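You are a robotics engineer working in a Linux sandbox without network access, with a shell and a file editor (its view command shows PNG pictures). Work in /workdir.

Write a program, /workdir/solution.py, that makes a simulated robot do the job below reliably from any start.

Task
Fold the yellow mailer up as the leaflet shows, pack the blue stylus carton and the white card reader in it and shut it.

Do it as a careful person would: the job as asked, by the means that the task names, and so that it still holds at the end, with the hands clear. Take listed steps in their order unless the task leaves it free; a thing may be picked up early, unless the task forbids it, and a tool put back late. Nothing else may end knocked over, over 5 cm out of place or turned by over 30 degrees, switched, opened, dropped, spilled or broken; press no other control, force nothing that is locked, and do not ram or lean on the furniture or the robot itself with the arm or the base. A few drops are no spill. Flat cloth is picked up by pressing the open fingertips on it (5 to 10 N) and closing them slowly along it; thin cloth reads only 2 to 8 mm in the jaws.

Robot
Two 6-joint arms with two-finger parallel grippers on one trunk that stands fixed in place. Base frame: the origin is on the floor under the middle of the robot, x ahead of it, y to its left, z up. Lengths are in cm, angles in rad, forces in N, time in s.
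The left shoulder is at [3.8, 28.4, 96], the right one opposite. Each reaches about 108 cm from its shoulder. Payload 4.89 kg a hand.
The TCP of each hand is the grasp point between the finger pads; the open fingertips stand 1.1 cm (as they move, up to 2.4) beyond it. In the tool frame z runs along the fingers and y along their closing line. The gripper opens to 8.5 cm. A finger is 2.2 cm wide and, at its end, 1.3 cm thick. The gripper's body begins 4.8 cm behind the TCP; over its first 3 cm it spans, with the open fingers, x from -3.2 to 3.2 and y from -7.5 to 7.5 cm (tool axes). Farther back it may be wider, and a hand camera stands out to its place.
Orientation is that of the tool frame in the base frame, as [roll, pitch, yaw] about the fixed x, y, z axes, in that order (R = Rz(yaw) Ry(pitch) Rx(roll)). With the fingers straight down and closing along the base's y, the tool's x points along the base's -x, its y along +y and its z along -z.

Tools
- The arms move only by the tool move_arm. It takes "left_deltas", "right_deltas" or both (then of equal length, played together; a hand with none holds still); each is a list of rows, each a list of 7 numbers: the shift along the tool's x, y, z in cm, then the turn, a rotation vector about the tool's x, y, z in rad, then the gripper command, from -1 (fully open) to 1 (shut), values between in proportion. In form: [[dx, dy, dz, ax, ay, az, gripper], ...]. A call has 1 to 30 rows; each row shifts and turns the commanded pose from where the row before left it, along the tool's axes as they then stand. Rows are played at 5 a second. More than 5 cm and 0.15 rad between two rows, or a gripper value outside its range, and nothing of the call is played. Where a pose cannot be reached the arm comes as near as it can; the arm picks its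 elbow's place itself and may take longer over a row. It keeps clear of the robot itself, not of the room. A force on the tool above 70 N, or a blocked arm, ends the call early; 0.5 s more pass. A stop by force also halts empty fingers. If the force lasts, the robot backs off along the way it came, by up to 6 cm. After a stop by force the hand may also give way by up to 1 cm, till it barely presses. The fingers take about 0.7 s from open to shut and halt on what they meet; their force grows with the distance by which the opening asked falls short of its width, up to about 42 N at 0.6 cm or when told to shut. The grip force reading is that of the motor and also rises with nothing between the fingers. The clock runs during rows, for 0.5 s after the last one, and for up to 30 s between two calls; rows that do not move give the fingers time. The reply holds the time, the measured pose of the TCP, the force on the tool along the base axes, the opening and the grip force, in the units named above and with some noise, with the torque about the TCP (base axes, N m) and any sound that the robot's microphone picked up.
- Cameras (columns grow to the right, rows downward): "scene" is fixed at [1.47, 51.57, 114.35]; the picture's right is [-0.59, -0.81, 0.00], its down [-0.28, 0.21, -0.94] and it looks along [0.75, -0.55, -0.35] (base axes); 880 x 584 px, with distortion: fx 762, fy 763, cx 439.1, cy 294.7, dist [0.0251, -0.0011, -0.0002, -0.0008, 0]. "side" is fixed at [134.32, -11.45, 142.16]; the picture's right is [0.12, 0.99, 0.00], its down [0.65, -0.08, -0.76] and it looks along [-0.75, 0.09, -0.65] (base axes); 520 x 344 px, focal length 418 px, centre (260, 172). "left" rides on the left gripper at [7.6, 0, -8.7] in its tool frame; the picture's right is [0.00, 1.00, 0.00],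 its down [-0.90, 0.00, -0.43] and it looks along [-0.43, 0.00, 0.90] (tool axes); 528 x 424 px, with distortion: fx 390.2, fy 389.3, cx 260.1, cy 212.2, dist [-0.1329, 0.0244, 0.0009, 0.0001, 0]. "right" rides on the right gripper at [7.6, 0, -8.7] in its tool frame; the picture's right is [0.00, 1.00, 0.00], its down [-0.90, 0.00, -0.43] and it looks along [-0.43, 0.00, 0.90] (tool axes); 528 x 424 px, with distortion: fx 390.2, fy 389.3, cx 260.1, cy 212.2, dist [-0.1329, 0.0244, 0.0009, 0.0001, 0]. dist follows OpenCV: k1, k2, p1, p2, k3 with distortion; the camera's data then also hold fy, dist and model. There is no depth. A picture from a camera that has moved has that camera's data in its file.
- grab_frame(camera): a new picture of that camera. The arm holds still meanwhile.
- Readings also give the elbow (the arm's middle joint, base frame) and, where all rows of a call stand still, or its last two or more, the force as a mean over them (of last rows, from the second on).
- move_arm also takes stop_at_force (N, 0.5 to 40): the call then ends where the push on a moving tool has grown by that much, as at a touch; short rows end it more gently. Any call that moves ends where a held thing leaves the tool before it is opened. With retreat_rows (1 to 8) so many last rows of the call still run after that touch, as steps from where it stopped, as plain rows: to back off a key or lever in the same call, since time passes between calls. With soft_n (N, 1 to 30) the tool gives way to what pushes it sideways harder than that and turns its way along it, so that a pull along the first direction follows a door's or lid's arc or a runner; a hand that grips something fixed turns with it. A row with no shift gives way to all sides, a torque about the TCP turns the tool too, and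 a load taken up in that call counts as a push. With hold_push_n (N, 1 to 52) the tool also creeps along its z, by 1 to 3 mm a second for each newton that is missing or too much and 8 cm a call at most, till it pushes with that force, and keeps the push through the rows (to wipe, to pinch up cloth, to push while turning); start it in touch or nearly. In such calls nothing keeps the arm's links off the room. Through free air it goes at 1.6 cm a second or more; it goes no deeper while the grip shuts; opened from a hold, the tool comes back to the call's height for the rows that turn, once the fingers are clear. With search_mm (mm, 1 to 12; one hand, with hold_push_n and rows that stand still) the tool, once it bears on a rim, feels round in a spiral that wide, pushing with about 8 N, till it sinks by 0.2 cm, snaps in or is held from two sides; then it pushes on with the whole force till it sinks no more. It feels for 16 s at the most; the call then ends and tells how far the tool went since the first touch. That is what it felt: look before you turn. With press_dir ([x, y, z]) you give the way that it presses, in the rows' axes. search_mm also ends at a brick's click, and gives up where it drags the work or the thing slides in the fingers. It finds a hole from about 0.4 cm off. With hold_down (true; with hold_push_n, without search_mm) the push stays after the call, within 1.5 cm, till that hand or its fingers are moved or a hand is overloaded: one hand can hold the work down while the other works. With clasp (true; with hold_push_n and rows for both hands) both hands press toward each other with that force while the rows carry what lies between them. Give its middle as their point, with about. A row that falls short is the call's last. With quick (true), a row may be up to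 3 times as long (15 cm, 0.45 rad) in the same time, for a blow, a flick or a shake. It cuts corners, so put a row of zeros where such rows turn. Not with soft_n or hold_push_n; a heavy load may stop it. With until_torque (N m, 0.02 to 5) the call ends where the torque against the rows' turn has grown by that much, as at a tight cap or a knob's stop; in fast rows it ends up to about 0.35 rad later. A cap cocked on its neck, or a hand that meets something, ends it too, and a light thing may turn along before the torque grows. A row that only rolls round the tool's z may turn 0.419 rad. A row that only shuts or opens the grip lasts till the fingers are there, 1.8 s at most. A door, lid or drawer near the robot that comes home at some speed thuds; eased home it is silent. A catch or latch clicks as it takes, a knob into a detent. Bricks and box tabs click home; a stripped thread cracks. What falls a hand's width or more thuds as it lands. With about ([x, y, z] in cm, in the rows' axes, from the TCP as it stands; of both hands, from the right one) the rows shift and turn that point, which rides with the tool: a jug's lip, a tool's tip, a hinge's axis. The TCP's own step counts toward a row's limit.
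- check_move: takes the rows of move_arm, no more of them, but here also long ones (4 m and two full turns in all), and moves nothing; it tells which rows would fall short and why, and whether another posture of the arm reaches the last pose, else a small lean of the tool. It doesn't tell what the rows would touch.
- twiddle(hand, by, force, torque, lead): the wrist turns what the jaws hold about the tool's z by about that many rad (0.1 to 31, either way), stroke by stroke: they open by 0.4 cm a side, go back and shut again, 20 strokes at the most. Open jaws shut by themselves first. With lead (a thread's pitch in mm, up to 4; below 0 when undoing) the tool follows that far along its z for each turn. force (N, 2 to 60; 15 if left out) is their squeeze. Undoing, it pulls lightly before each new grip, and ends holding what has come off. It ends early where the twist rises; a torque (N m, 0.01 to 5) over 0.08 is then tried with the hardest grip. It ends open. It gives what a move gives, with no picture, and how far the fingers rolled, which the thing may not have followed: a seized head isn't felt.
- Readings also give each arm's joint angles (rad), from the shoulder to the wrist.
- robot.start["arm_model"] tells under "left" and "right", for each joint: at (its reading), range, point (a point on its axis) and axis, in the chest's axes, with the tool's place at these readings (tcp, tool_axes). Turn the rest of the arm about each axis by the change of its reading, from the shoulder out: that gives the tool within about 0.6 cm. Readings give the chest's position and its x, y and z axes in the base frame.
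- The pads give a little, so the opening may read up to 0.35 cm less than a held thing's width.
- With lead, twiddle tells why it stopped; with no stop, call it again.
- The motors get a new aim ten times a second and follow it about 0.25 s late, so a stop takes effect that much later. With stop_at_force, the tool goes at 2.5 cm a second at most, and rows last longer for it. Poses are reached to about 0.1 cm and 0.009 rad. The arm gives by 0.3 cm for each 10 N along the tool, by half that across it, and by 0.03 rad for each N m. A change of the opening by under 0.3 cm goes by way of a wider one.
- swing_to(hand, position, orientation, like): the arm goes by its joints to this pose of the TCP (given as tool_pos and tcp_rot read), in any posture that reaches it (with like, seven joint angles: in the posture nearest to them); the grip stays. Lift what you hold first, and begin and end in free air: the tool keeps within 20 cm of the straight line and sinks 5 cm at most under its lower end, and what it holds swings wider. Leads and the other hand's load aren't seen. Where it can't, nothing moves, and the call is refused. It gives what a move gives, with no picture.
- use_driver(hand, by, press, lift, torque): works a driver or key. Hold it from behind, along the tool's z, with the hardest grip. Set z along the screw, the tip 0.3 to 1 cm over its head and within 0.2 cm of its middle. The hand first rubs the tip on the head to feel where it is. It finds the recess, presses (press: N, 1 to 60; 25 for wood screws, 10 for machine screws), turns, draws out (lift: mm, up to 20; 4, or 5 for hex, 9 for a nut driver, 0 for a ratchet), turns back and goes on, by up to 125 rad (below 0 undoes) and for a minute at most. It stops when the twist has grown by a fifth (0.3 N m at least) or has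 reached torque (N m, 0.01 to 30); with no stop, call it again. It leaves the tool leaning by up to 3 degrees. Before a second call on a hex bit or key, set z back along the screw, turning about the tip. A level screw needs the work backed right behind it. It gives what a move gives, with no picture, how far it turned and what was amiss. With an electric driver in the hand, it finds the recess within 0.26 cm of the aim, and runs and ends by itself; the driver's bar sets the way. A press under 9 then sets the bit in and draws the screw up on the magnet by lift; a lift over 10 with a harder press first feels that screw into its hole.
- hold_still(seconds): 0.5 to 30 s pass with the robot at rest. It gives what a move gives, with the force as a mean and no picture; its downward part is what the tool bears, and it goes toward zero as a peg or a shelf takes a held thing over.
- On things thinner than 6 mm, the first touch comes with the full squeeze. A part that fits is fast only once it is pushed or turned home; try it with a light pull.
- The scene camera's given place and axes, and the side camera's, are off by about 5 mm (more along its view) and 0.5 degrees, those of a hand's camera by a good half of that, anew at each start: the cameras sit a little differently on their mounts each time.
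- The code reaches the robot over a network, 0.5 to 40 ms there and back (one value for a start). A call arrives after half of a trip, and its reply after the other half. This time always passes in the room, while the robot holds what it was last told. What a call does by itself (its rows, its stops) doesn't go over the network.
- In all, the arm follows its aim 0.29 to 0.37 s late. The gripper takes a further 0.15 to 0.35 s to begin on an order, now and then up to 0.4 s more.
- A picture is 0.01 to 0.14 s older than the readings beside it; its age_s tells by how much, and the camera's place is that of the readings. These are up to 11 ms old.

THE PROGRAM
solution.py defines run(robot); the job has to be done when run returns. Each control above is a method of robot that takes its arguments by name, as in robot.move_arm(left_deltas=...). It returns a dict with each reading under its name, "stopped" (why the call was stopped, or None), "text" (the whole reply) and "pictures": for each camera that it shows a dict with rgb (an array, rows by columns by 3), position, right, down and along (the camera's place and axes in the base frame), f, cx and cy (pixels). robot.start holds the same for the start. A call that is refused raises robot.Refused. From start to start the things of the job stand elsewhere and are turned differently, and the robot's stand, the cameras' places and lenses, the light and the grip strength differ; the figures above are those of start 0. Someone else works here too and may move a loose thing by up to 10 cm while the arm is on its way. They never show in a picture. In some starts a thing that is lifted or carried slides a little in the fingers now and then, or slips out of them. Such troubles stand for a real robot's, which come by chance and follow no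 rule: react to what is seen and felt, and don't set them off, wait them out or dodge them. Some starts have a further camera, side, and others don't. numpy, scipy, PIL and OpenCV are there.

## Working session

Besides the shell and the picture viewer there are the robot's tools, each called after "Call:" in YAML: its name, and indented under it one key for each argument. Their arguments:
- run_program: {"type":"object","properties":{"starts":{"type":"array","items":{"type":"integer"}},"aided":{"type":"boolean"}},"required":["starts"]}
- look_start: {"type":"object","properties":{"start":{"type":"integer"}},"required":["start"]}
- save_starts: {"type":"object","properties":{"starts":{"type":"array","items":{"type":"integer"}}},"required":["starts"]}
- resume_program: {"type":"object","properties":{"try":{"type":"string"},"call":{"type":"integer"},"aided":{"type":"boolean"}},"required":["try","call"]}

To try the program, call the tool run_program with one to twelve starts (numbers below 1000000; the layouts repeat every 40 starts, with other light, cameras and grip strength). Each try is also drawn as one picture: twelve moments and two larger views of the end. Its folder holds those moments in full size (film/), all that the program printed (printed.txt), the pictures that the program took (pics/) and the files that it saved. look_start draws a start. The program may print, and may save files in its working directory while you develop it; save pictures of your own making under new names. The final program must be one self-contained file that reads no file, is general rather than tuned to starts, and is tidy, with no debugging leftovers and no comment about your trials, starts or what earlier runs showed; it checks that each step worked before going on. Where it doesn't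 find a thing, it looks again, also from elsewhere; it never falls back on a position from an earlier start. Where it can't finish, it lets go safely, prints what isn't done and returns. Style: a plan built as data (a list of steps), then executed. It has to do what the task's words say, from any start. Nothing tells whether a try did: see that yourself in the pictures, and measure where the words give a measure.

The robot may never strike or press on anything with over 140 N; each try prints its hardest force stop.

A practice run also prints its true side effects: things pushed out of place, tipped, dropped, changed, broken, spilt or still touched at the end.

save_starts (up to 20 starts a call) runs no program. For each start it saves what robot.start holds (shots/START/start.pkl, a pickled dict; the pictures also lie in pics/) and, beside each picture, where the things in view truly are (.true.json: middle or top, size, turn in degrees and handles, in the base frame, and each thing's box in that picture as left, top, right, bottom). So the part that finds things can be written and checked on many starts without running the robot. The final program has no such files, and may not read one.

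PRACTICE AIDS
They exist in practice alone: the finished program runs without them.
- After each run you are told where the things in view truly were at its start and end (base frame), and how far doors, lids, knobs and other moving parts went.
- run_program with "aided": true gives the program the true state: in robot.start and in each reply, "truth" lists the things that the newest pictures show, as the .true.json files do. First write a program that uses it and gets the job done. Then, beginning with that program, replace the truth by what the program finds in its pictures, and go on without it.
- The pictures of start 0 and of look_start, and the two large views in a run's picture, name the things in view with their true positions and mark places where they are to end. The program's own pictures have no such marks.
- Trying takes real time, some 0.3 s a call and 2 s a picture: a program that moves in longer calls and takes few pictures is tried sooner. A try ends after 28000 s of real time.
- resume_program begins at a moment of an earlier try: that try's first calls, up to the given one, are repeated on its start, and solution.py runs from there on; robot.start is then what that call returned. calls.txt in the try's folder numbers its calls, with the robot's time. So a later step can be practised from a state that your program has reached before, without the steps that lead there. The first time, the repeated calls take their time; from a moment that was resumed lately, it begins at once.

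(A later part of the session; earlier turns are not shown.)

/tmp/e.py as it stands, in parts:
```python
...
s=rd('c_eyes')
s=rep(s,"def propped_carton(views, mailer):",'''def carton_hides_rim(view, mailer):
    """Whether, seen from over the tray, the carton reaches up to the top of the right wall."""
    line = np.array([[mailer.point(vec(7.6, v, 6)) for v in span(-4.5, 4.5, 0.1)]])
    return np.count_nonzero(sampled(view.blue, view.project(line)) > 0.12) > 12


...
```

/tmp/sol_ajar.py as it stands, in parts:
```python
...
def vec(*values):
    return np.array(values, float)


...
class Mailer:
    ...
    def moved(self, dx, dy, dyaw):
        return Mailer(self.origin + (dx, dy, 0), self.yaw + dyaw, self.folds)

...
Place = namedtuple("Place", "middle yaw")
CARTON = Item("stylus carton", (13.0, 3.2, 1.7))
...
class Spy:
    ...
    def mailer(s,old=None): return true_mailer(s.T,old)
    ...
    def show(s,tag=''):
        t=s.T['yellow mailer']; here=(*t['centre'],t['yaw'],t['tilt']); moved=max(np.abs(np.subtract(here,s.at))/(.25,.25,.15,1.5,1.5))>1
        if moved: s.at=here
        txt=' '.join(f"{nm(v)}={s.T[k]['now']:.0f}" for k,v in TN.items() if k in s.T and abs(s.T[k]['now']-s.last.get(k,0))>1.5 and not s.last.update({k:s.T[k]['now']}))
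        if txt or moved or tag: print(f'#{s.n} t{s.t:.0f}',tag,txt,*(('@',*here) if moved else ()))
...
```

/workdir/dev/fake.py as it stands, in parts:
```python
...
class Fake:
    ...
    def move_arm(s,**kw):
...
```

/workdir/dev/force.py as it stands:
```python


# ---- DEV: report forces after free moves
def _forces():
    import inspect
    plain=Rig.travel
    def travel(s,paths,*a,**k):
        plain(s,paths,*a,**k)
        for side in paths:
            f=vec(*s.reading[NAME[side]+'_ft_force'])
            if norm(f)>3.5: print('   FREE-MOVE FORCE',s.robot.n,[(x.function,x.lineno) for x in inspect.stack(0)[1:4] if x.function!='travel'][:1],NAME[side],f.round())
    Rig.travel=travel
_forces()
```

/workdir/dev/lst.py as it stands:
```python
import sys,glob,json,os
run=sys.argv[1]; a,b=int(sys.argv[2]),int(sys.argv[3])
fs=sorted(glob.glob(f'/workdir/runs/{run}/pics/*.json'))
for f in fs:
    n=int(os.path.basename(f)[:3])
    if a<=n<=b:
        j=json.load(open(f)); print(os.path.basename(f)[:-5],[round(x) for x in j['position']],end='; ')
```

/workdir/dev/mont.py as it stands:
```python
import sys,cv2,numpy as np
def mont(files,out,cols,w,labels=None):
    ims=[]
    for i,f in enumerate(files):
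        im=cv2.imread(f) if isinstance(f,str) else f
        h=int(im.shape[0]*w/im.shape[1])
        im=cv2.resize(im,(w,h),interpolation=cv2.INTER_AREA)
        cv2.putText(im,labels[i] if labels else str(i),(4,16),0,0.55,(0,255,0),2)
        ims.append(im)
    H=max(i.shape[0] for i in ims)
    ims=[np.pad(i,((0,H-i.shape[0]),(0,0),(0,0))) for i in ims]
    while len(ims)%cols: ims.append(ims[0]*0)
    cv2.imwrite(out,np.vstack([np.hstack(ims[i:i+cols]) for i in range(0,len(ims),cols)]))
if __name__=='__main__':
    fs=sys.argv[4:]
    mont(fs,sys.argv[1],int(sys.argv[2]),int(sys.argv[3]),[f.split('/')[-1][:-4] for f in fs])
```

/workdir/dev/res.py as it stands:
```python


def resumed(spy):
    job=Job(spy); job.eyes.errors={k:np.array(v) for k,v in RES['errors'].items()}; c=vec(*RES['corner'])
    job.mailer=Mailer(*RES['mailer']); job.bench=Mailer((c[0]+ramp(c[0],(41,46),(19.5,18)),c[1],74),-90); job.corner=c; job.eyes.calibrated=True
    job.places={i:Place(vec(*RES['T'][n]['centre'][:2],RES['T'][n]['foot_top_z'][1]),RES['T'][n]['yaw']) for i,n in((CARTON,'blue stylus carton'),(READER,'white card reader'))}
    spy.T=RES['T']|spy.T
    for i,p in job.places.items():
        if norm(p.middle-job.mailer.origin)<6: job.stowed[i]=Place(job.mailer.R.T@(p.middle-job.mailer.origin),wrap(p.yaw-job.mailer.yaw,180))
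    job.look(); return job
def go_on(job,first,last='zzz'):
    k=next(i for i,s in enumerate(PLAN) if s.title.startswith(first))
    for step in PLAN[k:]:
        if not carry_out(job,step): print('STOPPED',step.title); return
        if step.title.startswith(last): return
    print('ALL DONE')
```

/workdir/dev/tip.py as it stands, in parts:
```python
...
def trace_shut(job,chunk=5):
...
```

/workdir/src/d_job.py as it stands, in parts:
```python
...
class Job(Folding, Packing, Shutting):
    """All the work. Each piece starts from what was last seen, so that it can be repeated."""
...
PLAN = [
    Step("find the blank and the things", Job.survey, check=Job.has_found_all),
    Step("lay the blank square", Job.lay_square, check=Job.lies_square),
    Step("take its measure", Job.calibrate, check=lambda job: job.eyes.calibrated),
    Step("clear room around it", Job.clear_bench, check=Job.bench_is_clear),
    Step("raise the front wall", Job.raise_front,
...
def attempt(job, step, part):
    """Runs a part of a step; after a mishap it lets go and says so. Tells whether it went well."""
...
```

Call:
resume_program:
  try: "063_start54"
  call: 353
  aided: true

```text
start 54: the program ran to its end; ended at 919 s after 30 calls; force stops 0; side effects: none; picture: runs/069_start54/film.png
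truly, at the start (base frame, cm): yellow mailer middle [72.5, -3.7, 74.1], turned -47.0 degrees; blue stylus carton middle [102.8, -3.6, 74.8], turned -25.0 degrees; yellow mailer inside top [72.8, -3.5, 74.3], turned -47.0 degrees; white card reader middle [94.9, -10.9, 74.8], turned 53.0 degrees; yellow mailer right front ear middle [73.9, -17.0, 74.1], turned to -0.0 degrees (shut 90.0, open 0.0); yellow mailer left inner wall middle [60.2, 9.6, 74.1], turned to -0.0 degrees (shut 90.0, open 0.0); yellow mailer right inner wall middle [84.8, -17.1, 74.1], turned to -0.0 degrees (shut 90.0, open 0.0); yellow mailer left wall top middle [62.3, 7.3, 74.1], turned to -0.0 degrees (shut 90.0, open 0.0); magnifying glass middle [70.0, -60.1, 82.9], turned -131.0 degrees; yellow mailer right wall top middle [82.6, -14.8, 74.1], turned to -0.0 degrees (shut 90.0, open 0.0); yellow mailer left back ear middle [71.0, 9.5, 74.1], turned to 0.0 degrees (shut 90.0, open 0.0); yellow mailer right outer wall middle [80.4, -12.4, 74.1], turned to -0.0 degrees (shut 90.0, open 0.0); yellow mailer left outer wall middle [64.5, 4.9, 74.1], turned to -0.0 degrees (shut 90.0, open 0.0); yellow mailer left lid wing middle [77.6, 14.3, 74.1], turned to 0.0 degrees (shut 90.0, open 0.0); yellow mailer front wall middle [66.6, -9.2, 74.1], turned to 0.0 degrees (shut 90.0, open 0.0); paperback middle [93.1, -63.3, 90.9], turned -135.0 degrees
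truly, at the end (base frame, cm): yellow mailer middle [63.8, 10.6, 74.1], turned -88.0 degrees; blue stylus carton middle [62.3, 10.5, 75.1], turned 82.0 degrees; yellow mailer right wall top middle [64.2, 2.1, 80.0], turned to 87.3 degrees (shut 90.0, open 0.0); yellow mailer left wall top middle [63.5, 19.1, 80.0], turned to 85.7 degrees (shut 90.0, open 0.0); yellow mailer right front ear middle [60.9, 1.9, 77.2], turned to 89.4 degrees (shut 90.0, open 0.0); yellow mailer left front ear middle [60.2, 18.9, 77.2], turned to 89.4 degrees (shut 90.0, open 0.0); yellow mailer right lid wing middle [64.2, 2.8, 77.6], turned to 88.9 degrees (shut 90.0, open 0.0); yellow mailer right outer wall middle [64.2, 1.7, 77.1], turned to 89.5 degrees (shut 90.0, open 0.0); yellow mailer right inner wall middle [64.1, 2.4, 77.2], turned to 91.9 degrees (shut 90.0, open 0.0); yellow mailer lid middle [63.8, 10.6, 79.7], turned to 91.2 degrees (shut 90.0, open 0.0); yellow mailer left lid wing middle [63.6, 18.3, 77.6], turned to 88.9 degrees (shut 90.0, open 0.0); yellow mailer left outer wall middle [63.5, 19.4, 77.1], turned to 89.5 degrees (shut 90.0, open 0.0); yellow mailer left inner wall middle [63.5, 18.7, 77.2], turned to 93.6 degrees (shut 90.0, open 0.0); yellow mailer front wall middle [58.3, 10.3, 77.0], turned to 83.3 degrees (shut 90.0, open 0.0); yellow mailer tuck flap middle [58.9, 10.4, 76.9], turned to 88.1 degrees (shut 90.0, open 0.0); yellow mailer back wall middle [68.9, 10.8, 77.1], turned to 91.3 degrees (shut 90.0, open 0.0)
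truly, parts that move: yellow mailer right front ear turns from 90 (shut) to 0 (open) degrees: -0 at the start, -0 to 89.4 on the way, 89.4 at the end; yellow mailer left inner wall turns from 90 (shut) to 0 (open) degrees: -0 at the start, -0 to 93.6 on the way, 93.6 at the end; yellow mailer right inner wall turns from 90 (shut) to 0 (open) degrees: -0 at the start, -0 to 91.9 on the way, 91.9 at the end; yellow mailer left wall top turns from 90 (shut) to 0 (open) degrees: -0 at the start, -0 to 85.7 on the way, 85.7 at the end; yellow mailer right wall top turns from 90 (shut) to 0 (open) degrees: -0 at the start, -0 to 87.8 on the way, 87.3 at the end; yellow mailer left back ear turns from 90 (shut) to 0 (open) degrees: 0 at the start, 0 to 0 on the way, 0 at the end; yellow mailer right outer wall turns from 90 (shut) to 0 (open) degrees: -0 at the start, -0 to 89.5 on the way, 89.5 at the end; yellow mailer left outer wall turns from 90 (shut) to 0 (open) degrees: -0 at the start, -0 to 89.5 on the way, 89.5 at the end
#2 t865  front=84 back=88 tuck=58 feL=89 beL=89 outerL=90 topL=86 innerL=94 wingL=88 feR=89 beR=89 outerR=90 topR=88 innerR=92 wingR=88 @ 63.7 10.6 74.1 -87.0 0
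corner [42.56 12.22]
  7 #10 front84 back91 tilt44 tuck57 gap-1.42 z6.39 w6.36/6.34 F[-1.  1.  2.] dv0.17  tuck:r4.3,d0.06 lid:r7.2,d-0.09
  12 #11 front84 back91 tilt47 tuck79 gap-0.95 z4.04 w5.45/5.45 F[ 1. -1.  1.] dv0.17  tuck:r4.0,d-0.10 lid:r7.1,d0.01
  17 #13 front84 back91 tilt50 tuck100 gap0.27 z2.13 w4.43/4.43 F[ 0. -2.  1.] dv0.17  tuck:r3.8,d-0.13 lid:r7.2,d-0.01
  22 #14 front84 back91 tilt51 tuck117 gap1.70 z1.32 w3.48/3.32 F[-1. -2.  4.] dv0.07  tuck:r3.6,d0.00 lid:r7.2,d-0.16
  99 #15 front84 back91 tilt51 tuck117 gap1.69 z1.32 w3.48/3.32 F[ 0. -2.  3.] dv0.07  tuck:r3.6,d-0.02 lid:r7.2,d-0.16
  2 #16 front84 back91 tilt53 tuck117 gap1.69 z1.00 w3.48/3.32 F[-0. -3.  5.] dv0.07  tuck:r3.5,d-0.05 lid:r7.0,d-0.13
  4 #17 front84 back91 tilt59 tuck115 gap1.40 z0.13 w3.52/3.32 F[ 0. -2.  4.] dv0.07  tuck:r3.4,d-0.02 lid:r7.0,d-0.16
  6 #18 front84 back90 tilt66 tuck111 gap1.18 z-0.95 w3.52/3.32 F[-1. -4.  5.] dv0.07  tuck:r3.1,d0.03 lid:r7.0,d-0.23
  15 #19 front83 back91 tilt70 tuck99 gap0.21 z-1.40 w5.89/5.82 F[-0.  3.  2.] dv0.07  tuck:r3.6,d2.10 lid:r7.2,d-0.15
  18 #20 front83 back91 tilt76 tuck98 gap0.34 z-2.55 w5.89/5.82 F[1. 1. 4.] dv0.07  tuck:r3.0,d2.38 lid:r7.2,d-0.17
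  99 #21 front83 back91 tilt89 tuck90 gap0.60 z-4.92 w5.85/5.82 F[ 0. -1.  2.] dv0.07  tuck:r2.0,d2.59 lid:r7.2,d-0.12
#30 t919  back=91 lid=91 tuck=88
   eye#30 2 a0.99 d(0.05,0.13,0.00,0.4) front88/83
```

```bash
cd /workdir; cat > dev/x3.py <<'E'
def _run(robot):
    job=resumed(robot); print('corner',job.corner); job.stowed[CARTON]=Place(vec(0,-1.4,2),0); step=PLAN[-2]
    c0=Job.confirm_hold
    def ch(s,side):
        c0(s,side); s.mailer=s.mailer.moved(*(s.mailer.R@vec(0,-0.6,0))[:2],0)
    Job.confirm_hold=ch
    trace_shut(job,0); attempt(job,step,work); attempt(job,step,review)
    for _ in range(2): robot.hold_still(seconds=30)
    robot.show('after 60 s')
E
dev/mk.sh dev dev/res_open.py dev/res.py dev/force.py dev/tip.py dev/x3.py; cat runs/062_start77/printed.txt; python3 dev/lst.py 062_start77 150 330; echo; cat dev/fake.py
```

```text
roll the left wall over its ears: a hand cannot get to its goal
roll the left wall over its ears: stopped in row 3 (left hand): the force on the tool passed its limit at 70 N (the readings are from after the stop); the commanded pose is now the measured one
The mailer is folded, packed and shut.
157_left [47, 29, 112]; 158_right [47, -17, 112]; 164_right [47, -17, 112]; 180_left [47, 29, 112]; 181_right [47, -17, 112]; 187_left [47, 29, 112]; 203_left [47, 29, 112]; 204_right [47, -17, 112]; 209_left [47, 29, 112]; 218_left [47, 29, 112]; 225_left [47, 29, 112]; 236_left [47, 29, 112]; 237_right [47, -18, 112]; 243_left [47, 29, 112]; 251_left [47, 29, 112]; 271_left [47, 29, 112]; 272_right [47, -18, 112]; 277_right [47, -18, 112]; 284_right [47, -17, 112]; 307_left [47, 29, 112]; 308_right [47, -18, 112]; 311_right [78, -22, 108]; 318_right [75, -24, 108]; 324_left [47, 29, 112]; 326_right [62, -2, 94]; 
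"""offline smoke test: kinematic robot, scripted folds; reports reach and clearance of free moves"""
import sys,inspect,pickle; sys.path[:0]=['/workdir/src','/workdir/dev']
import clear as C
from lay import truth
for f in('a_geom.py','b_rig.py','d_job.py'): exec(compile(open('/workdir/src/'+f).read(),f,'exec'))
S=int(sys.argv[1]); CORNER=vec(*map(float,sys.argv[2:4])); VERB=len(sys.argv)>4
T=truth(S); t=T['yellow mailer']
class W:
    m=Mailer([*t['centre'][:2],74],t['yaw']); places={i:Place(vec(*T[n]['centre'][:2],74+i.size[2]),T[n]['yaw']) for i,n in((CARTON,'blue stylus carton'),(READER,'white card reader'))}
def stack(): return {f.function:f.frame.f_locals for f in inspect.stack(0)}
GAPS={}
class Fake:
    Refused=KeyError
    def __init__(s):
        s.start=pickle.load(open(f'/workdir/shots/{S}/start.pkl','rb')); s.P={k:Pose(vec(*s.start[NAME[k]+'_tool_pos']),Rotation.from_euler('xyz',s.start[NAME[k]+'_tcp_rot']).as_matrix(),8.5) for k in NAME}
        s.K={k:C.Kin(s.start['arm_model'][NAME[k]]) for k in NAME}; s.q={k:s.K[k].at.copy() for k in NAME}; s.t=0; s.calls=0; s.said=set()
    def say(s,key,*a):
        if key not in s.said: s.said.add(key); print('     ',*key,*a)
    def move_arm(s,**kw):
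        st=stack(); fn=[f for f in st if hasattr(Job,f) and f not in('travel','stroke','ease','look','rest')][:1]+[f for f in('rest','ease','stroke') if f in st][:1]; fn='/'.join(fn); s.calls+=1; stopped=None
        ln=[f.lineno for f in inspect.stack(0) if f.function==fn.split('/')[0]][:1]
        rows={k:kw[NAME[k]+'_deltas'] for k in NAME if NAME[k]+'_deltas' in kw}; n=len(next(iter(rows.values()))); assert 1<=n<=30
        cl=C.cloud(W.m) if VERB else None
        for i in range(n):
            d=0
            for k in rows:
                r=np.array(rows[k][i]); assert norm(r[:3])<=5 and norm(r[3:6])<=.15,(fn,r); p=s.P[k]; d=max(d,norm(r[:3]))
                s.P[k]=p=Pose(p.p+p.R@r[:3],p.R@Rotation.from_rotvec(r[3:6]).as_matrix(),(1-r[6])*4.25)
                q,ok=s.K[k].ik(p.p,p.R,s.q[k]); s.q[k]=q if ok and q[2]>.05 else s.q[k]
                if not ok or np.any(q<s.K[k].rng[:,0]) or np.any(q>s.K[k].rng[:,1]): s.say((fn,k,'REACH'),ok,q,p.p)
                for what,g in (C.room_gaps(C.arm_points(s.K[k],q),CORNER)|{'stretch':81.7-norm(np.subtract(*s.K[k].fk(q)[2][[3,1]])-unit(s.K[k].fk(q)[3][1])*(np.subtract(*s.K[k].fk(q)[2][[3,1]])@s.K[k].fk(q)[3][1]))}).items():
                    key=(fn.split('/')[0],*ln,NAME[k],what)
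                    if g<(2 if what=='stretch' else 3): GAPS[key]=min(g,GAPS.get(key,9))
                if VERB and 'travel' in st and i%2 and d>1e-3:
                    v=C.vs_mailer(W.m.to_own(p),W.m,cl)[0]
                    if v[0]<-.05: s.say((fn,*ln,k,'hits',C.nm(v[2])),v[1],round(v[0],1))
            g,w=C.arm_gap(s.K,s.q); key=(fn,*ln,'ARMS',w)
            if g<1: GAPS[key]=min(g,GAPS.get(key,9))
            if VERB and i%2 and norm(s.P[1].p-s.P[-1].p)<30:
                v=C.vs_hand(s.P[1],s.P[-1])
                if v[0]<1.5: s.say((fn,*ln,'hands'),v)
            s.t+=max(.2,d/2.5 if 'stop_at_force' in kw else 0)
            if 'stop_at_force' in kw and any(f in st for f in('slide','calibrate','drag')) and 'ease' not in st:
                top=75.95 if 'centre_carton' in st else 75.65 if 'drag' in st else 74.28
                if min(s.P[k].p[2]-2.41 for k in rows)<top: stopped='force'; break
        s.t+=.5
        rep={'stopped':stopped,'text':'heard: click' if 'lock' in st else ''}
        for k in NAME:
            w=s.P[k].width
            if k==RIGHT and ('grasp' in st or 'pick_up' in st or 'bring_over' in st): w=max(w,3.1 if 'pack_carton' in st else 6.5)
            rep|={NAME[k]+'_tool_pos':s.P[k].p,NAME[k]+'_tcp_rot':Rotation.from_matrix(s.P[k].R).as_euler('xyz'),NAME[k]+'_width':w,NAME[k]+'_ft_force':[0,0,30]}
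        return rep
def after(name,effect):
    f=getattr(Job,name)
    def g(s,*a): r=f(s,*a); effect(s,*a); return r
    setattr(Job,name,g)
def F(d): W.m=W.m.refolded(d)
def slid(s,poses): W.m=poses[9]; print('   slid',W.m.origin,W.m.yaw)
after('slide',slid)
after('overfold',lambda s,side,*a:F({'front':86,('front ear',1):-30,('front ear',-1):-30} if side==RIGHT else {'back':84,('back ear',1):-10,('back ear',-1):-10}))
after('set_upright',lambda s,n:F({'front':87,'back':85})); after('turn_ear',lambda s,n:F({n:82,n[0].split()[0]:73})); after('roll',lambda s,side:F(dict(zip(side_wall(side),(90,88,92)))))
after('fold_tuck',lambda s,side:F({'tuck':70})); after('fold_wing',lambda s,side:F({('wing',side):87})); after('shut',lambda s,side:F({'lid':90,'back':90,'tuck':90}))
class Eyes:
    def __init__(s,rig): s.calibrated=False; s.n=0; s.rig=rig
    def view(s,side): s.n+=1
    def find_blank(s,v,g): return W.m
    def calibrate(s,v,m): s.calibrated=True; return W.m
    def refit(s,v,m,expected):
        st=stack(); F(expected)
        if 'review' in st: print(st['carry_out']['step'].title,f't={s.rig.robot.t:.0f} calls={s.rig.robot.calls} pics={s.n}')
        return W.m
def table_corner(*a): return CORNER
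def carton_hides_rim(*a): return False
def carton_offset(*a): return 0.2
def spotted(v,item,tray,around,radius):
    st=stack()
    if 'inspect' in st: W.places[item]=Place(W.m.origin+W.m.R@vec(0 if 'nudged' in W.__dict__ or 'centred' in W.__dict__ else .8,2.5 if item==READER else -2 if 'nudged' in W.__dict__ else -.8,2),W.m.yaw)
    elif 'draw_aside' in st: W.places[item]=st['draw_aside']['self'].places[item]; print('   ',item.name,W.places[item].middle)
    return W.places[item]
def _w(s,side):
    W.__dict__.get('again') or (setattr(W,'again',1),delattr(W,'nudged'),delattr(W,'centred'))
after('fold_wing',lambda s,side:side>0 and _w(s,side))
after('nudge_carton',lambda s:setattr(W,'nudged',1)); after('centre_carton',lambda s:setattr(W,'centred',1))
after('draw_aside',lambda s,item,*a:W.places.update({item:s.places[item]}))
run(Fake())

print('GAPS','; '.join(f'{" ".join(map(str,k))} {v:.1f}' for k,v in GAPS.items()))
```

Call:
resume_program:
  try: "063_start54"
  call: 353
  aided: true

```text
start 54: the program ran to its end; ended at 977 s after 22 calls; force stops 0; side effects: none; picture: runs/070_start54/film.png
truly, at the start (base frame, cm): yellow mailer middle [72.5, -3.7, 74.1], turned -47.0 degrees; blue stylus carton middle [102.8, -3.6, 74.8], turned -25.0 degrees; yellow mailer inside top [72.8, -3.5, 74.3], turned -47.0 degrees; white card reader middle [94.9, -10.9, 74.8], turned 53.0 degrees; yellow mailer right front ear middle [73.9, -17.0, 74.1], turned to -0.0 degrees (shut 90.0, open 0.0); yellow mailer left inner wall middle [60.2, 9.6, 74.1], turned to -0.0 degrees (shut 90.0, open 0.0); yellow mailer right inner wall middle [84.8, -17.1, 74.1], turned to -0.0 degrees (shut 90.0, open 0.0); yellow mailer left wall top middle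 [62.3, 7.3, 74.1], turned to -0.0 degrees (shut 90.0, open 0.0); magnifying glass middle [70.0, -60.1, 82.9], turned -131.0 degrees; yellow mailer right wall top middle [82.6, -14.8, 74.1], turned to -0.0 degrees (shut 90.0, open 0.0); yellow mailer left back ear middle [71.0, 9.5, 74.1], turned to 0.0 degrees (shut 90.0, open 0.0); yellow mailer right outer wall middle [80.4, -12.4, 74.1], turned to -0.0 degrees (shut 90.0, open 0.0); yellow mailer left outer wall middle [64.5, 4.9, 74.1], turned to -0.0 degrees (shut 90.0, open 0.0); yellow mailer left lid wing middle [77.6, 14.3, 74.1], turned to 0.0 degrees (shut 90.0, open 0.0); yellow mailer front wall middle [66.6, -9.2, 74.1], turned to 0.0 degrees (shut 90.0, open 0.0); paperback middle [93.1, -63.3, 90.9], turned -135.0 degrees
truly, at the end (base frame, cm): yellow mailer middle [63.8, 10.5, 74.1], turned -88.0 degrees; blue stylus carton middle [62.3, 10.5, 75.1], turned 82.0 degrees; yellow mailer right wall top middle [64.2, 2.0, 80.0], turned to 87.3 degrees (shut 90.0, open 0.0); yellow mailer left wall top middle [63.4, 19.1, 80.0], turned to 85.7 degrees (shut 90.0, open 0.0); yellow mailer right front ear middle [60.9, 1.9, 77.2], turned to 89.4 degrees (shut 90.0, open 0.0); yellow mailer right lid wing middle [64.2, 2.8, 77.6], turned to 88.9 degrees (shut 90.0, open 0.0); yellow mailer left front ear middle [60.2, 18.9, 77.2], turned to 89.4 degrees (shut 90.0, open 0.0); yellow mailer right outer wall middle [64.2, 1.7, 77.1], turned to 89.5 degrees (shut 90.0, open 0.0); yellow mailer right inner wall middle [64.1, 2.4, 77.2], turned to 92.0 degrees (shut 90.0, open 0.0); yellow mailer lid middle [63.8, 10.5, 79.7], turned to 91.3 degrees (shut 90.0, open 0.0); yellow mailer left lid wing middle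 [63.6, 18.3, 77.6], turned to 89.0 degrees (shut 90.0, open 0.0); yellow mailer left outer wall middle [63.4, 19.4, 77.1], turned to 89.5 degrees (shut 90.0, open 0.0); yellow mailer left inner wall middle [63.5, 18.7, 77.2], turned to 93.6 degrees (shut 90.0, open 0.0); yellow mailer front wall middle [58.3, 10.3, 77.0], turned to 83.3 degrees (shut 90.0, open 0.0); yellow mailer tuck flap middle [58.9, 10.3, 76.9], turned to 88.1 degrees (shut 90.0, open 0.0); yellow mailer back wall middle [68.9, 10.8, 77.1], turned to 91.3 degrees (shut 90.0, open 0.0)
truly, parts that move: yellow mailer right front ear turns from 90 (shut) to 0 (open) degrees: -0 at the start, -0 to 89.4 on the way, 89.4 at the end; yellow mailer left inner wall turns from 90 (shut) to 0 (open) degrees: -0 at the start, -0 to 93.6 on the way, 93.6 at the end; yellow mailer right inner wall turns from 90 (shut) to 0 (open) degrees: -0 at the start, -0 to 92 on the way, 92 at the end; yellow mailer left wall top turns from 90 (shut) to 0 (open) degrees: -0 at the start, -0 to 85.7 on the way, 85.7 at the end; yellow mailer right wall top turns from 90 (shut) to 0 (open) degrees: -0 at the start, -0 to 87.8 on the way, 87.3 at the end; yellow mailer left back ear turns from 90 (shut) to 0 (open) degrees: 0 at the start, 0 to 0 on the way, 0 at the end; yellow mailer right outer wall turns from 90 (shut) to 0 (open) degrees: -0 at the start, -0 to 89.5 on the way, 89.5 at the end; yellow mailer left outer wall turns from 90 (shut) to 0 (open) degrees: -0 at the start, -0 to 89.7 on the way, 89.5 at the end
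#2 t865  front=84 back=88 tuck=58 feL=89 beL=89 outerL=90 topL=86 innerL=94 wingL=88 feR=89 beR=89 outerR=90 topR=88 innerR=92 wingR=88 @ 63.7 10.6 74.1 -87.0 0
corner [42.56 12.22]
  99 #10 front84 back91 tilt52 tuck110 gap1.08 z1.33 w3.47/3.32 F[ 2. -1.  2.] dv-0.42  tuck:r3.4,d-0.13 lid:r7.5,d-0.10
  99 #11 front83 back90 tilt87 tuck92 gap0.58 z-4.57 w5.84/5.82 F[ 0. -1.  2.] dv-0.52  tuck:r2.2,d3.12 lid:r7.8,d-0.21
#20 t911  back=91 lid=91 tuck=88
   eye#20 2 a0.99 d(-0.03,0.11,0.00,0.5) front89/83
#22 t977 after 60 s
```

```bash
cd /workdir && P=runs/062_start77/pics; python3 dev/mont.py /tmp/m1.png 4 440 $P/180_left.png $P/187_left.png $P/203_left.png $P/204_right.png $P/209_left.png $P/218_left.png $P/225_left.png $P/236_left.png $P/237_right.png $P/243_left.png $P/251_left.png $P/271_left.png; awk 'NR>=150 && NR<=245{printf "%s:%s%s ",$1,$2,($4=="grab_frame"?"P":"")}' runs/062_start77/calls.txt; ls runs/062_start77/film
```

```text
150:363.8 151:363.8P 152:366.9 153:373.8 154:375.0 155:377.8 156:379.5 157:383.8 158:390.5 159:393.5 160:396.6 161:398.2 162:400.6 163:402.3 164:405.3 165:405.3P 166:405.4P 167:412.6 168:414.9 169:416.1 170:417.6 171:417.6P 172:420.9 173:424.2 174:428.4 175:433.4 176:435.6 177:436.8 178:439.9 179:439.9P 180:443.4 181:445.2 182:447.4 183:453.7 184:455.9 185:455.9P 186:459.2 187:460.9 188:462.1 189:464.6 190:467.2 191:468.2 192:470.9 193:473.5 194:476.3 195:477.5 196:477.5P 197:477.6P 198:486.5 199:488.8 200:490.1 201:491.5 202:491.5P 203:494.9 204:498.1 205:502.3 206:507.2 207:509.2 208:512.2 209:512.2P 210:515.7 211:517.3 212:524.0 213:527.6 214:535.1 215:537.7 216:542.6 217:543.7 218:545.7 219:548.0 220:550.2 221:552.4 222:554.5 223:555.9 224:558.9 225:560.5 226:563.6 227:563.6P 228:563.6P 229:573.2 230:575.6 231:577.9 232:579.3 233:579.3P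 234:582.1 235:583.9 236:586.1 237:592.4 238:594.8 239:594.8P 240:598.3 241:599.9 242:606.6 243:610.2 244:615.3 245:620.3 00_0s.png
01_45s.png
02_84s.png
03_125s.png
04_180s.png
05_260s.png
06_323s.png
07_454s.png
08_628s.png
09_773s.png
10_907s.png
11_1010s.png
```

View /tmp/m1.png

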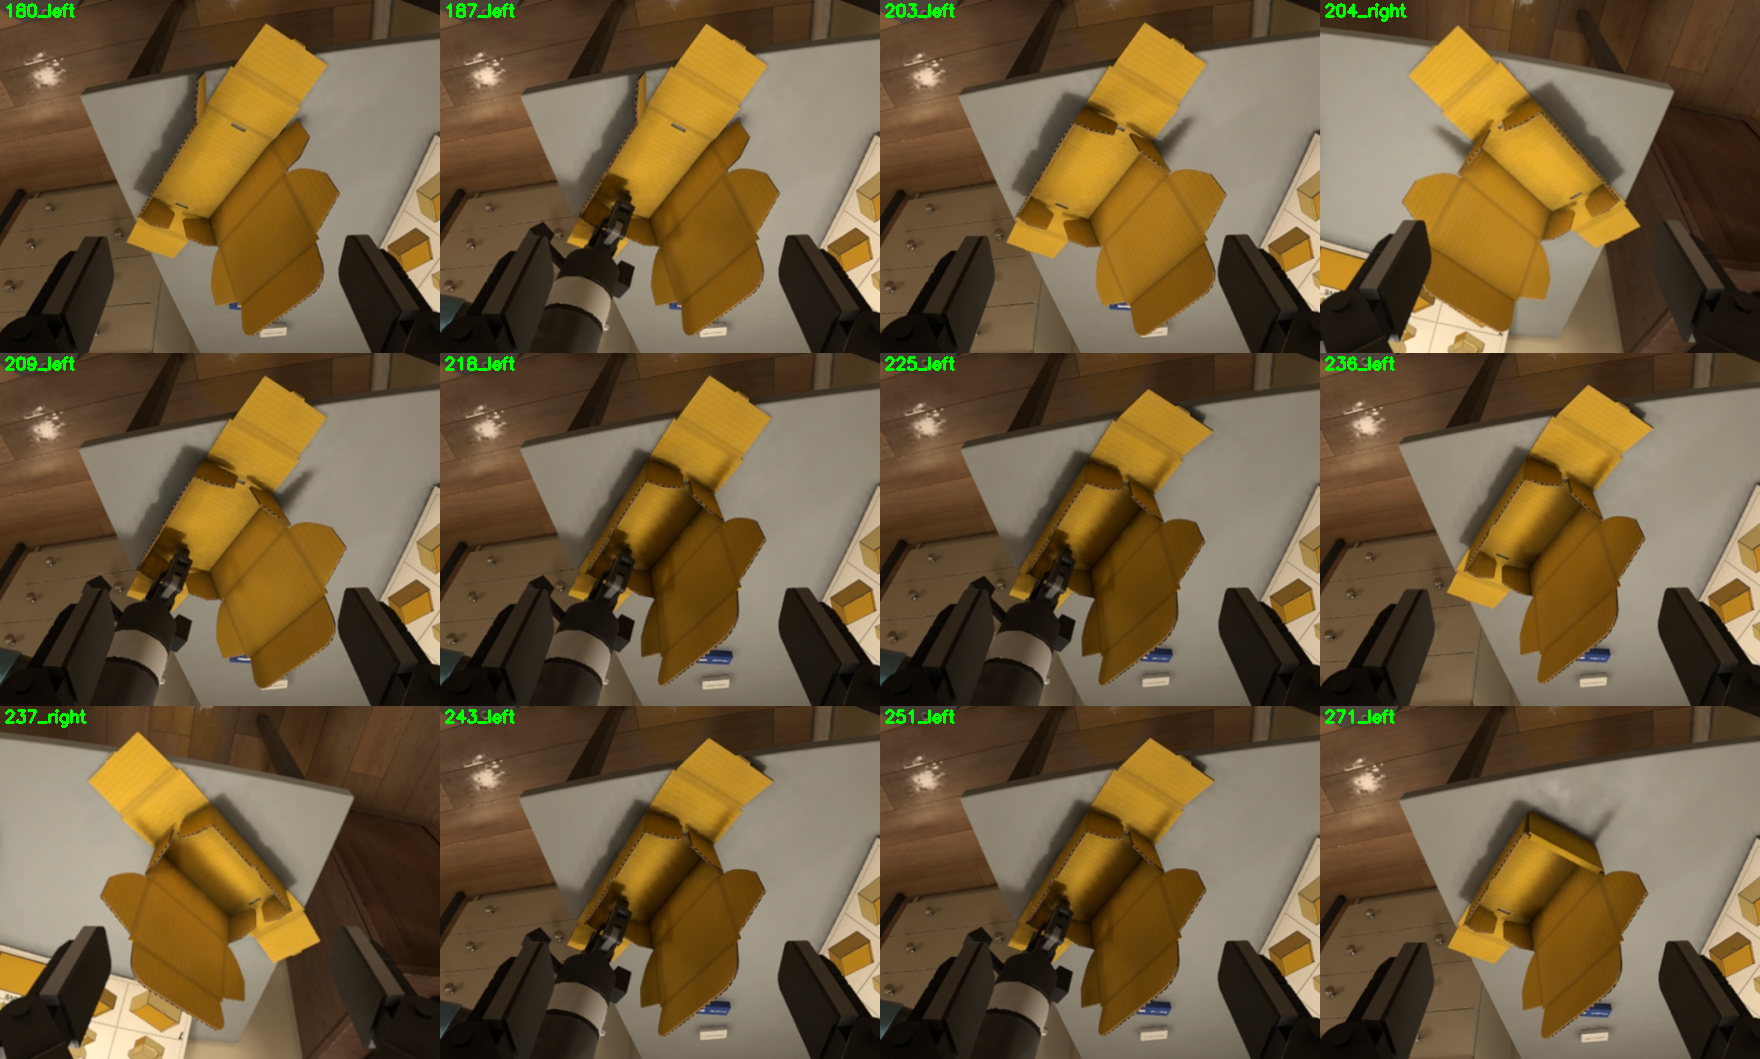

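```bash
cd /workdir && python3 dev/mont.py /tmp/m1.png 2 860 runs/062_start77/film/07_454s.png runs/062_start77/pics/000_scene.png; cat dev/clear.py | head -70; cd dev; OMP_NUM_THREADS=1 timeout 500 python3 fake.py 37 44.6 4.6 | tail -8
```

```text
import sys,pickle; sys.path.insert(0,'/workdir/src')
from a_geom import *
import numpy as np
np.set_printoptions(precision=2,suppress=True,linewidth=150)
def boxes(w):
    t=tip_reach(w); B={}
    def add(n,x,y,z,R=None,c=None): B[n]=(np.array([np.mean(x),np.mean(y),np.mean(z)]) if c is None else c,np.abs([x[1]-x[0],y[1]-y[0],z[1]-z[0]])/2,np.eye(3) if R is None else R)
    for s,n in((1,'+'),(-1,'-')):
        add('pad'+n,(-1.1,1.1),(s*w/2,s*(w/2+.75)),(t-3.75,t))
        add('pad_b'+n,(-1.1,1.1),(s*(w/2+.7),s*(w/2+1.3)),(t-3.9,t-.7))
        add('knuckle'+n,(-1.35,1.35),(s*w/2,s*(w/2+3.0)),(t-5.5,t-4.1))
        a=np.array([0,s*(w/2+.9),t-4.4]); b=np.array([0,s*1.3,-8.1]); d=unit(a-b)
        add('link'+n,(-1.95,1.95),(-.65,.65),(0,norm(a-b)+1.2),np.column_stack([X,np.cross(d,X),d]),(a+b)/2)
        add('outer'+n,(-1.7,1.7),(s*5.9,s*7.4),(-9.2,-3.5))
    add('palm0',(-1.5,1.5),(-2.6,2.6),(-6.5,-4.8)); add('palm',(-2,2),(-6,6),(-9.3,-6.5))
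    for k in range(2):
        add(f'body{k}',(-3.3,3.3),(-3.3,3.3),(-20,-8.8),turn(Z,45*k))
        add(f'wrist{k}',(-4.2,4.2),(-4.2,4.2),(-30,-18.5),turn(Z,45*k))
    add('cam',(-1.4,1.4),(-1.4,1.4),(-1.4,1.4),turn(Y,-25),np.array([7.9,0,-9.6])); add('stick',(3,7),(-.7,.7),(-12,-10))
    add('box',(-5.6,-3),(-1.6,1.6),(-11.7,-7.6))
    return B
_g=np.linspace(-1,1,7); _S=np.array([(a,b,c) for a in _g for b in _g for c in _g if max(abs(a),abs(b),abs(c))==1])
def wb(pose): return {n:(pose.p+pose.R@c,h,pose.R@R) for n,(c,h,R) in boxes(pose.width).items()}
def pts(b): return b[0]+(_S*b[1])@b[2].T
def sdf(b,P):
    q=np.abs((P-b[0])@b[2])-b[1]; return np.linalg.norm(np.maximum(q,0),axis=1)+np.minimum(q.max(1),0)
_PP={}
for n,p in PANELS.items():
    o=np.array(p.outline,np.float32); g=np.array([(a,b) for a in np.arange(o[:,0].min(),o[:,0].max()+.01,.4) for b in np.arange(o[:,1].min(),o[:,1].max()+.01,.4) if cv2.pointPolygonTest(o,(float(a),float(b)),False)>=0])
    e=np.vstack([np.linspace(a,b,int(norm(a-b)/.25)+2) for a,b in zip(o,np.roll(o,-1,0))]); g=np.vstack([g,e]); _PP[n]=np.c_[g,np.full(len(g),CARD/2)]
def cloud(m):
    C={}
    for n in PANELS: R,t=m.placing(n); C[n]=_PP[n]@R.T+t
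    return C
def vs_mailer(pose,m,C=None):
    C=C or cloud(m); out=[]; names=list(C); P=np.vstack([C[n] for n in names]); idx=np.cumsum([0]+[len(C[n]) for n in names])[:-1]
    for k,b in wb(pose).items():
        d=np.minimum.reduceat(sdf(b,P),idx)-CARD/2
        out+=[(x,k,n) for x,n in zip(d,names)]
        out.append((b[0][2]-np.abs(b[2][2])@b[1],k,'table'))
    return sorted(out,key=lambda x:x[0])
def vs_hand(a,b):
    A,B=wb(a),wb(b); kb=list(B); P=np.vstack([pts(B[k]) for k in kb]); best=(99,)
    for k,x in A.items():
        d=sdf(x,P); i=d.argmin()
        if d[i]<best[0]: best=(d[i],k,kb[i//len(_S)])
    return best
def nm(n): return n if isinstance(n,str) else n[0]+'LR'[n[1]>0]
def report(tag,pose,m,other=None,skip=(),n=3):
    v=[x for x in vs_mailer(pose,m) if not(x[1].startswith('pad') and (x[2] in skip))]; seen=set(); o=[]
    for d,k,p in v:
        if p not in seen: seen.add(p); o.append(f'{k}/{nm(p)} {d:.1f}')
    s=' ; '.join(o[:n])
    if other is not None: d,a,b=vs_hand(pose,other); s+=f' || {a}/{b} {d:.1f}'
    print(tag,s)
exec(open('/workdir/dev/kin.py').read().replace('Rot.','Rotation.'))
_am=pickle.load(open('/workdir/shots/0/start.pkl','rb'))['arm_model']; KIN={s:Kin(_am[NAME[s]]) for s in NAME}
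def reach(side,pose,origin=(60,12,74)):
    P=Mailer(origin,-90).to_base(pose); k=KIN[side]; q=k.at.copy(); p0,R0=k.fk(q)[:2]; w=rotvec(P.R@R0.T)
    for f in(.25,.5,.75,1): q,ok=k.ik(p0+(P.p-p0)*f,Rotation.from_rotvec(w*f).as_matrix()@R0,q)
    return ok and bool(np.all((q>k.rng[:,0])&(q<k.rng[:,1]))),q
def draw(m,poses,out,views=((25,-110),(25,-20),(89,-90)),S=14,size=(520,520),ctr=(0,3,8)):
    F=[]
    for n,p in PANELS.items():
        R,t=m.placing(n); F.append((np.c_[np.array(p.outline),np.full(len(p.outline),CARD/2)]@R.T+t,(40,190,240)))
    for i,pose in enumerate(poses):
        for c,h,R in wb(pose).values():
            for ax in range(3):
                for s in(-1,1):
                    q=np.zeros((4,3)); q[:,ax]=s; q[:,(ax+1)%3]=(-1,1,1,-1); q[:,(ax+2)%3]=(-1,-1,1,1); F.append((c+(q*h)@R.T,((200,130,110),(120,120,210))[i%2]))
pack the card reader t=596 calls=230 pics=63
fold the tuck flap t=621 calls=240 pics=66
fold the left wing t=659 calls=255 pics=69
fold the right wing t=698 calls=270 pics=72
see that the carton is clear of the flaps t=727 calls=285 pics=77
tuck the lid in t=765 calls=299 pics=80
The mailer is folded, packed and shut.
GAPS pry 431 left stretch 0.0; pry 432 left stretch 0.0; pry 433 left stretch 0.1; pry 435 left stretch 1.4; glance 97 left stretch 1.8; swing_back_up 488 left stretch 1.5; raise_back 517 left stretch 1.1; overfold 444 left stretch 1.1; turn_ear 543 left tray 2.8; set_upright 568 left stretch 0.3; set_upright 571 left stretch 0.3
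```

View /tmp/m1.png

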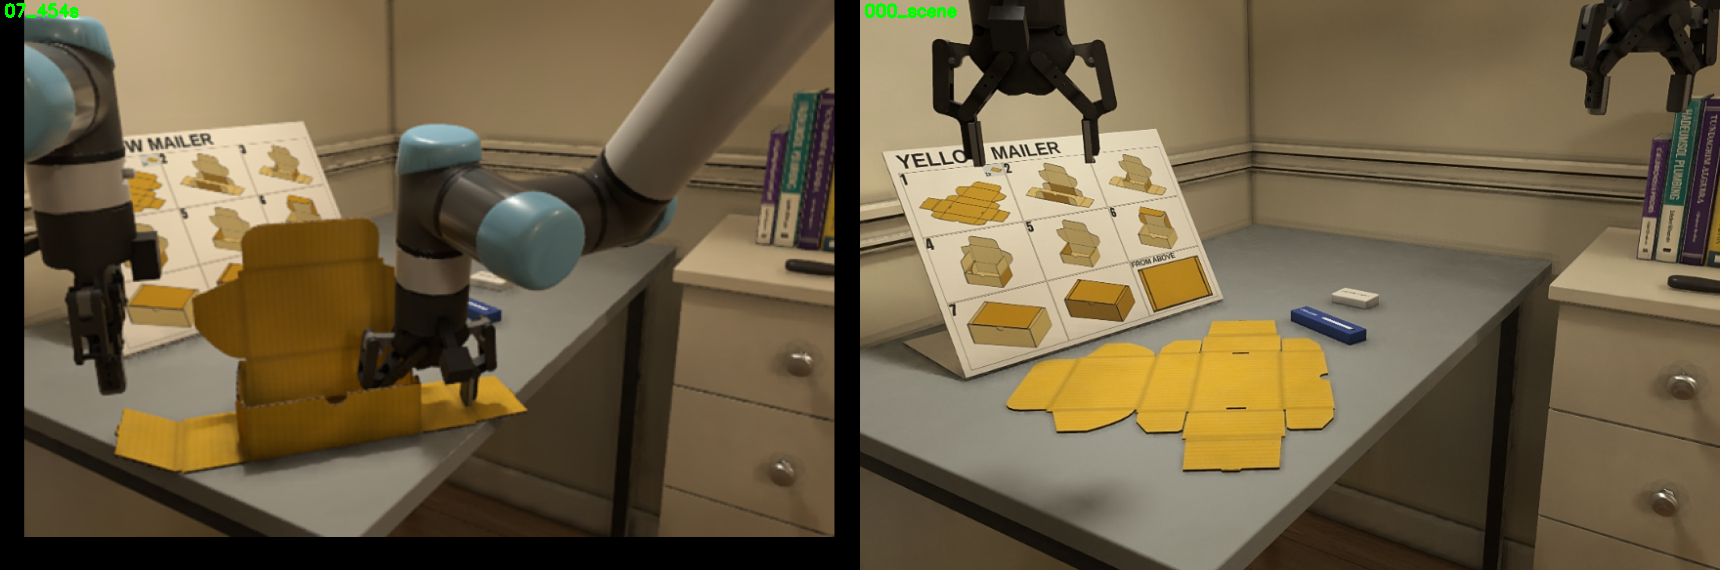

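```bash
cd /workdir && cat > solution.py <<'E'
def run(robot):
    print(robot.start['text'])
    for c in ('scene','side','right'):
        try: robot.grab_frame(camera=c)
        except Exception as e: print(c,e)
E
```

```text
(no output)
```

Call:
resume_program:
  try: "062_start77"
  call: 188

```text
start 77: the program ran to its end; ended at 463 s after 3 calls; force stops 0; side effects: mailer is still touched; mailer right roll is still touched; mailer right inner is still touched; picture: runs/071_start77/film.png
truly, at the start (base frame, cm): yellow mailer middle [77.9, -2.9, 74.1], turned -11.0 degrees; blue stylus carton middle [92.2, -18.1, 74.8], turned -155.0 degrees; yellow mailer inside top [78.0, -2.5, 74.3], turned -11.0 degrees; white card reader middle [103.2, -25.8, 74.8], turned 41.0 degrees; yellow mailer left lid wing middle [71.4, 14.7, 74.1], turned to 0.0 degrees (shut 90.0, open 0.0); yellow mailer left back ear middle [69.0, 6.9, 74.1], turned to 0.0 degrees (shut 90.0, open 0.0); yellow mailer lid middle [81.1, 12.7, 74.1], turned to -0.0 degrees (shut 90.0, open 0.0); yellow mailer left wall top middle [63.2, 0.0, 74.1], turned to -0.0 degrees (shut 90.0, open 0.0); yellow mailer left inner wall middle [60.2, 0.6, 74.1], turned to -0.0 degrees (shut 90.0, open 0.0); yellow mailer left outer wall middle [66.4, -0.6, 74.1], turned to -0.0 degrees (shut 90.0, open 0.0); yellow mailer tuck flap middle [82.5, 20.1, 74.1], turned to -0.0 degrees (shut 90.0, open 0.0); yellow mailer back wall middle [79.5, 5.0, 74.1], turned to -0.0 degrees (shut 90.0, open 0.0); magnifying glass middle [70.0, -67.2, 82.9], turned -131.0 degrees; yellow mailer left front ear middle [65.9, -8.6, 74.1], turned to -0.0 degrees (shut 90.0, open 0.0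); yellow mailer right lid wing middle [90.7, 10.8, 74.1], turned to 0.0 degrees (shut 90.0, open 0.0); yellow mailer right back ear middle [90.0, 2.7, 74.1], turned to 0.0 degrees (shut 90.0, open 0.0)
truly, at the end (base frame, cm): yellow mailer middle [62.8, 5.1, 74.1], turned -86.0 degrees; blue stylus carton middle [92.2, -18.1, 74.8], turned -155.0 degrees; yellow mailer inside top [63.2, 5.1, 74.3], turned -86.0 degrees; white card reader middle [103.2, -25.8, 74.8], turned 41.0 degrees; yellow mailer right outer wall middle [63.6, -6.7, 74.1], turned to -0.1 degrees (shut 90.0, open 0.0); yellow mailer right front ear middle [60.3, -4.0, 77.0], turned to 80.9 degrees (shut 90.0, open 0.0); yellow mailer right back ear middle [66.5, -3.6, 77.1], turned to 79.2 degrees (shut 90.0, open 0.0); yellow mailer right wall top middle [63.8, -9.9, 74.1], turned to 0.4 degrees (shut 90.0, open 0.0); yellow mailer left inner wall middle [61.5, 22.8, 75.4], turned to 27.1 degrees (shut 90.0, open 0.0); yellow mailer right inner wall middle [64.0, -13.0, 74.2], turned to 0.3 degrees (shut 90.0, open 0.0); yellow mailer left wall top middle [61.7, 20.0, 74.2], turned to 0.1 degrees (shut 90.0, open 0.0); yellow mailer front wall middle [57.5, 4.7, 77.0], turned to 87.0 degrees (shut 90.0, open 0.0); yellow mailer right lid wing middle [69.3, -4.3, 85.0], turned to 0.2 degrees (shut 90.0, open 0.0); yellow mailer left outer wall middle [62.0, 16.8, 74.2], turned to 0.0 degrees (shut 90.0, open 0.0); yellow mailer back wall middle [68.1, 5.4, 77.1], turned to 85.6 degrees (shut 90.0, open 0.0); yellow mailer left front ear middle [59.1, 13.7, 77.0], turned to 81.2 degrees (shut 90.0, open 0.0)
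truly, parts that move: yellow mailer left lid wing turns from 90 (shut) to 0 (open) degrees: 0 at the start, 0 to 0.4 on the way, 0.3 at the end; yellow mailer left back ear turns from 90 (shut) to 0 (open) degrees: 0 at the start, -24.8 to 161.9 on the way, 84.5 at the end; yellow mailer lid turns from 90 (shut) to 0 (open) degrees: -0 at the start, -0.5 to 6.6 on the way, 1.4 at the end; yellow mailer left wall top turns from 90 (shut) to 0 (open) degrees: -0 at the start, -0 to 0.6 on the way, 0.1 at the end; yellow mailer left inner wall turns from 90 (shut) to 0 (open) degrees: -0 at the start, -0.1 to 27.1 on the way, 27.1 at the end; yellow mailer left outer wall turns from 90 (shut) to 0 (open) degrees: -0 at the start, -0 to 0.8 on the way, 0 at the end; yellow mailer tuck flap turns from 90 (shut) to 0 (open) degrees: -0 at the start, -3.4 to 85.7 on the way, 19.5 at the end; yellow mailer back wall turns from 90 (shut) to 0 (open) degrees: -0 at the start, -0.1 to 148.4 on the way, 85.6 at the end
t: 462.5
left_tool_pos: [58.18, 28.14, 76.18]
left_tcp_rot: [3.138, 0.698, 1.656]
left_ft_force: [-0.7, -0.6, 0.0]
left_mean force: [0.03, -0.25, 0.3]
left_torque: [-0.03, -0.01, -0.01]
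left_width: 0.0
left_gripper_force: 17.2
left_joint angles: [-0.298, 0.562, 0.0, 2.143, 2.536, 0.892, -1.843]
left_elbow: [27.93, 47.89, 131.88]
right_tool_pos: [62.66, -5.38, 75.44]
right_tcp_rot: [-3.138, 0.18, -3.068]
right_ft_force: [1.2, -6.8, 34.0]
right_mean force: [0.0, -7.69, 34.71]
right_still pressing with: 35
right_torque: [-0.42, 0.27, -0.21]
right_width: 8.6
right_gripper_force: 0.9
right_joint angles: [0.396, 0.717, 0.0, 1.747, 2.634, 1.632, 0.318]
right_elbow: [31.54, -30.49, 128.24]
left joints allow a turn about the tool's z of: [1.222, -4.887]
chest position: [-0.06, 0.0, 96.01]
chest axes: [[1.0, 0.0, 0.0007], [0.0, 1.0, 0.0001], [-0.0007, -0.0001, 1.0]]
```

```bash
cd /workdir && cat > solution.py <<'E'
def run(robot):
    print('\n'.join(l for l in robot.start['text'].split('\n') if not l.startswith(('right','chest'))))
    r=robot.move_arm(left_deltas=[[0,0,0,0,0,0,1]]*5)
    print('\n'.join(l for l in r['text'].split('\n') if not l.startswith(('right','chest'))))
    for c in ('scene','side','right'):
        try: robot.grab_frame(camera=c)
        except Exception as e: print(c,e)
E
```

```text
(no output)
```

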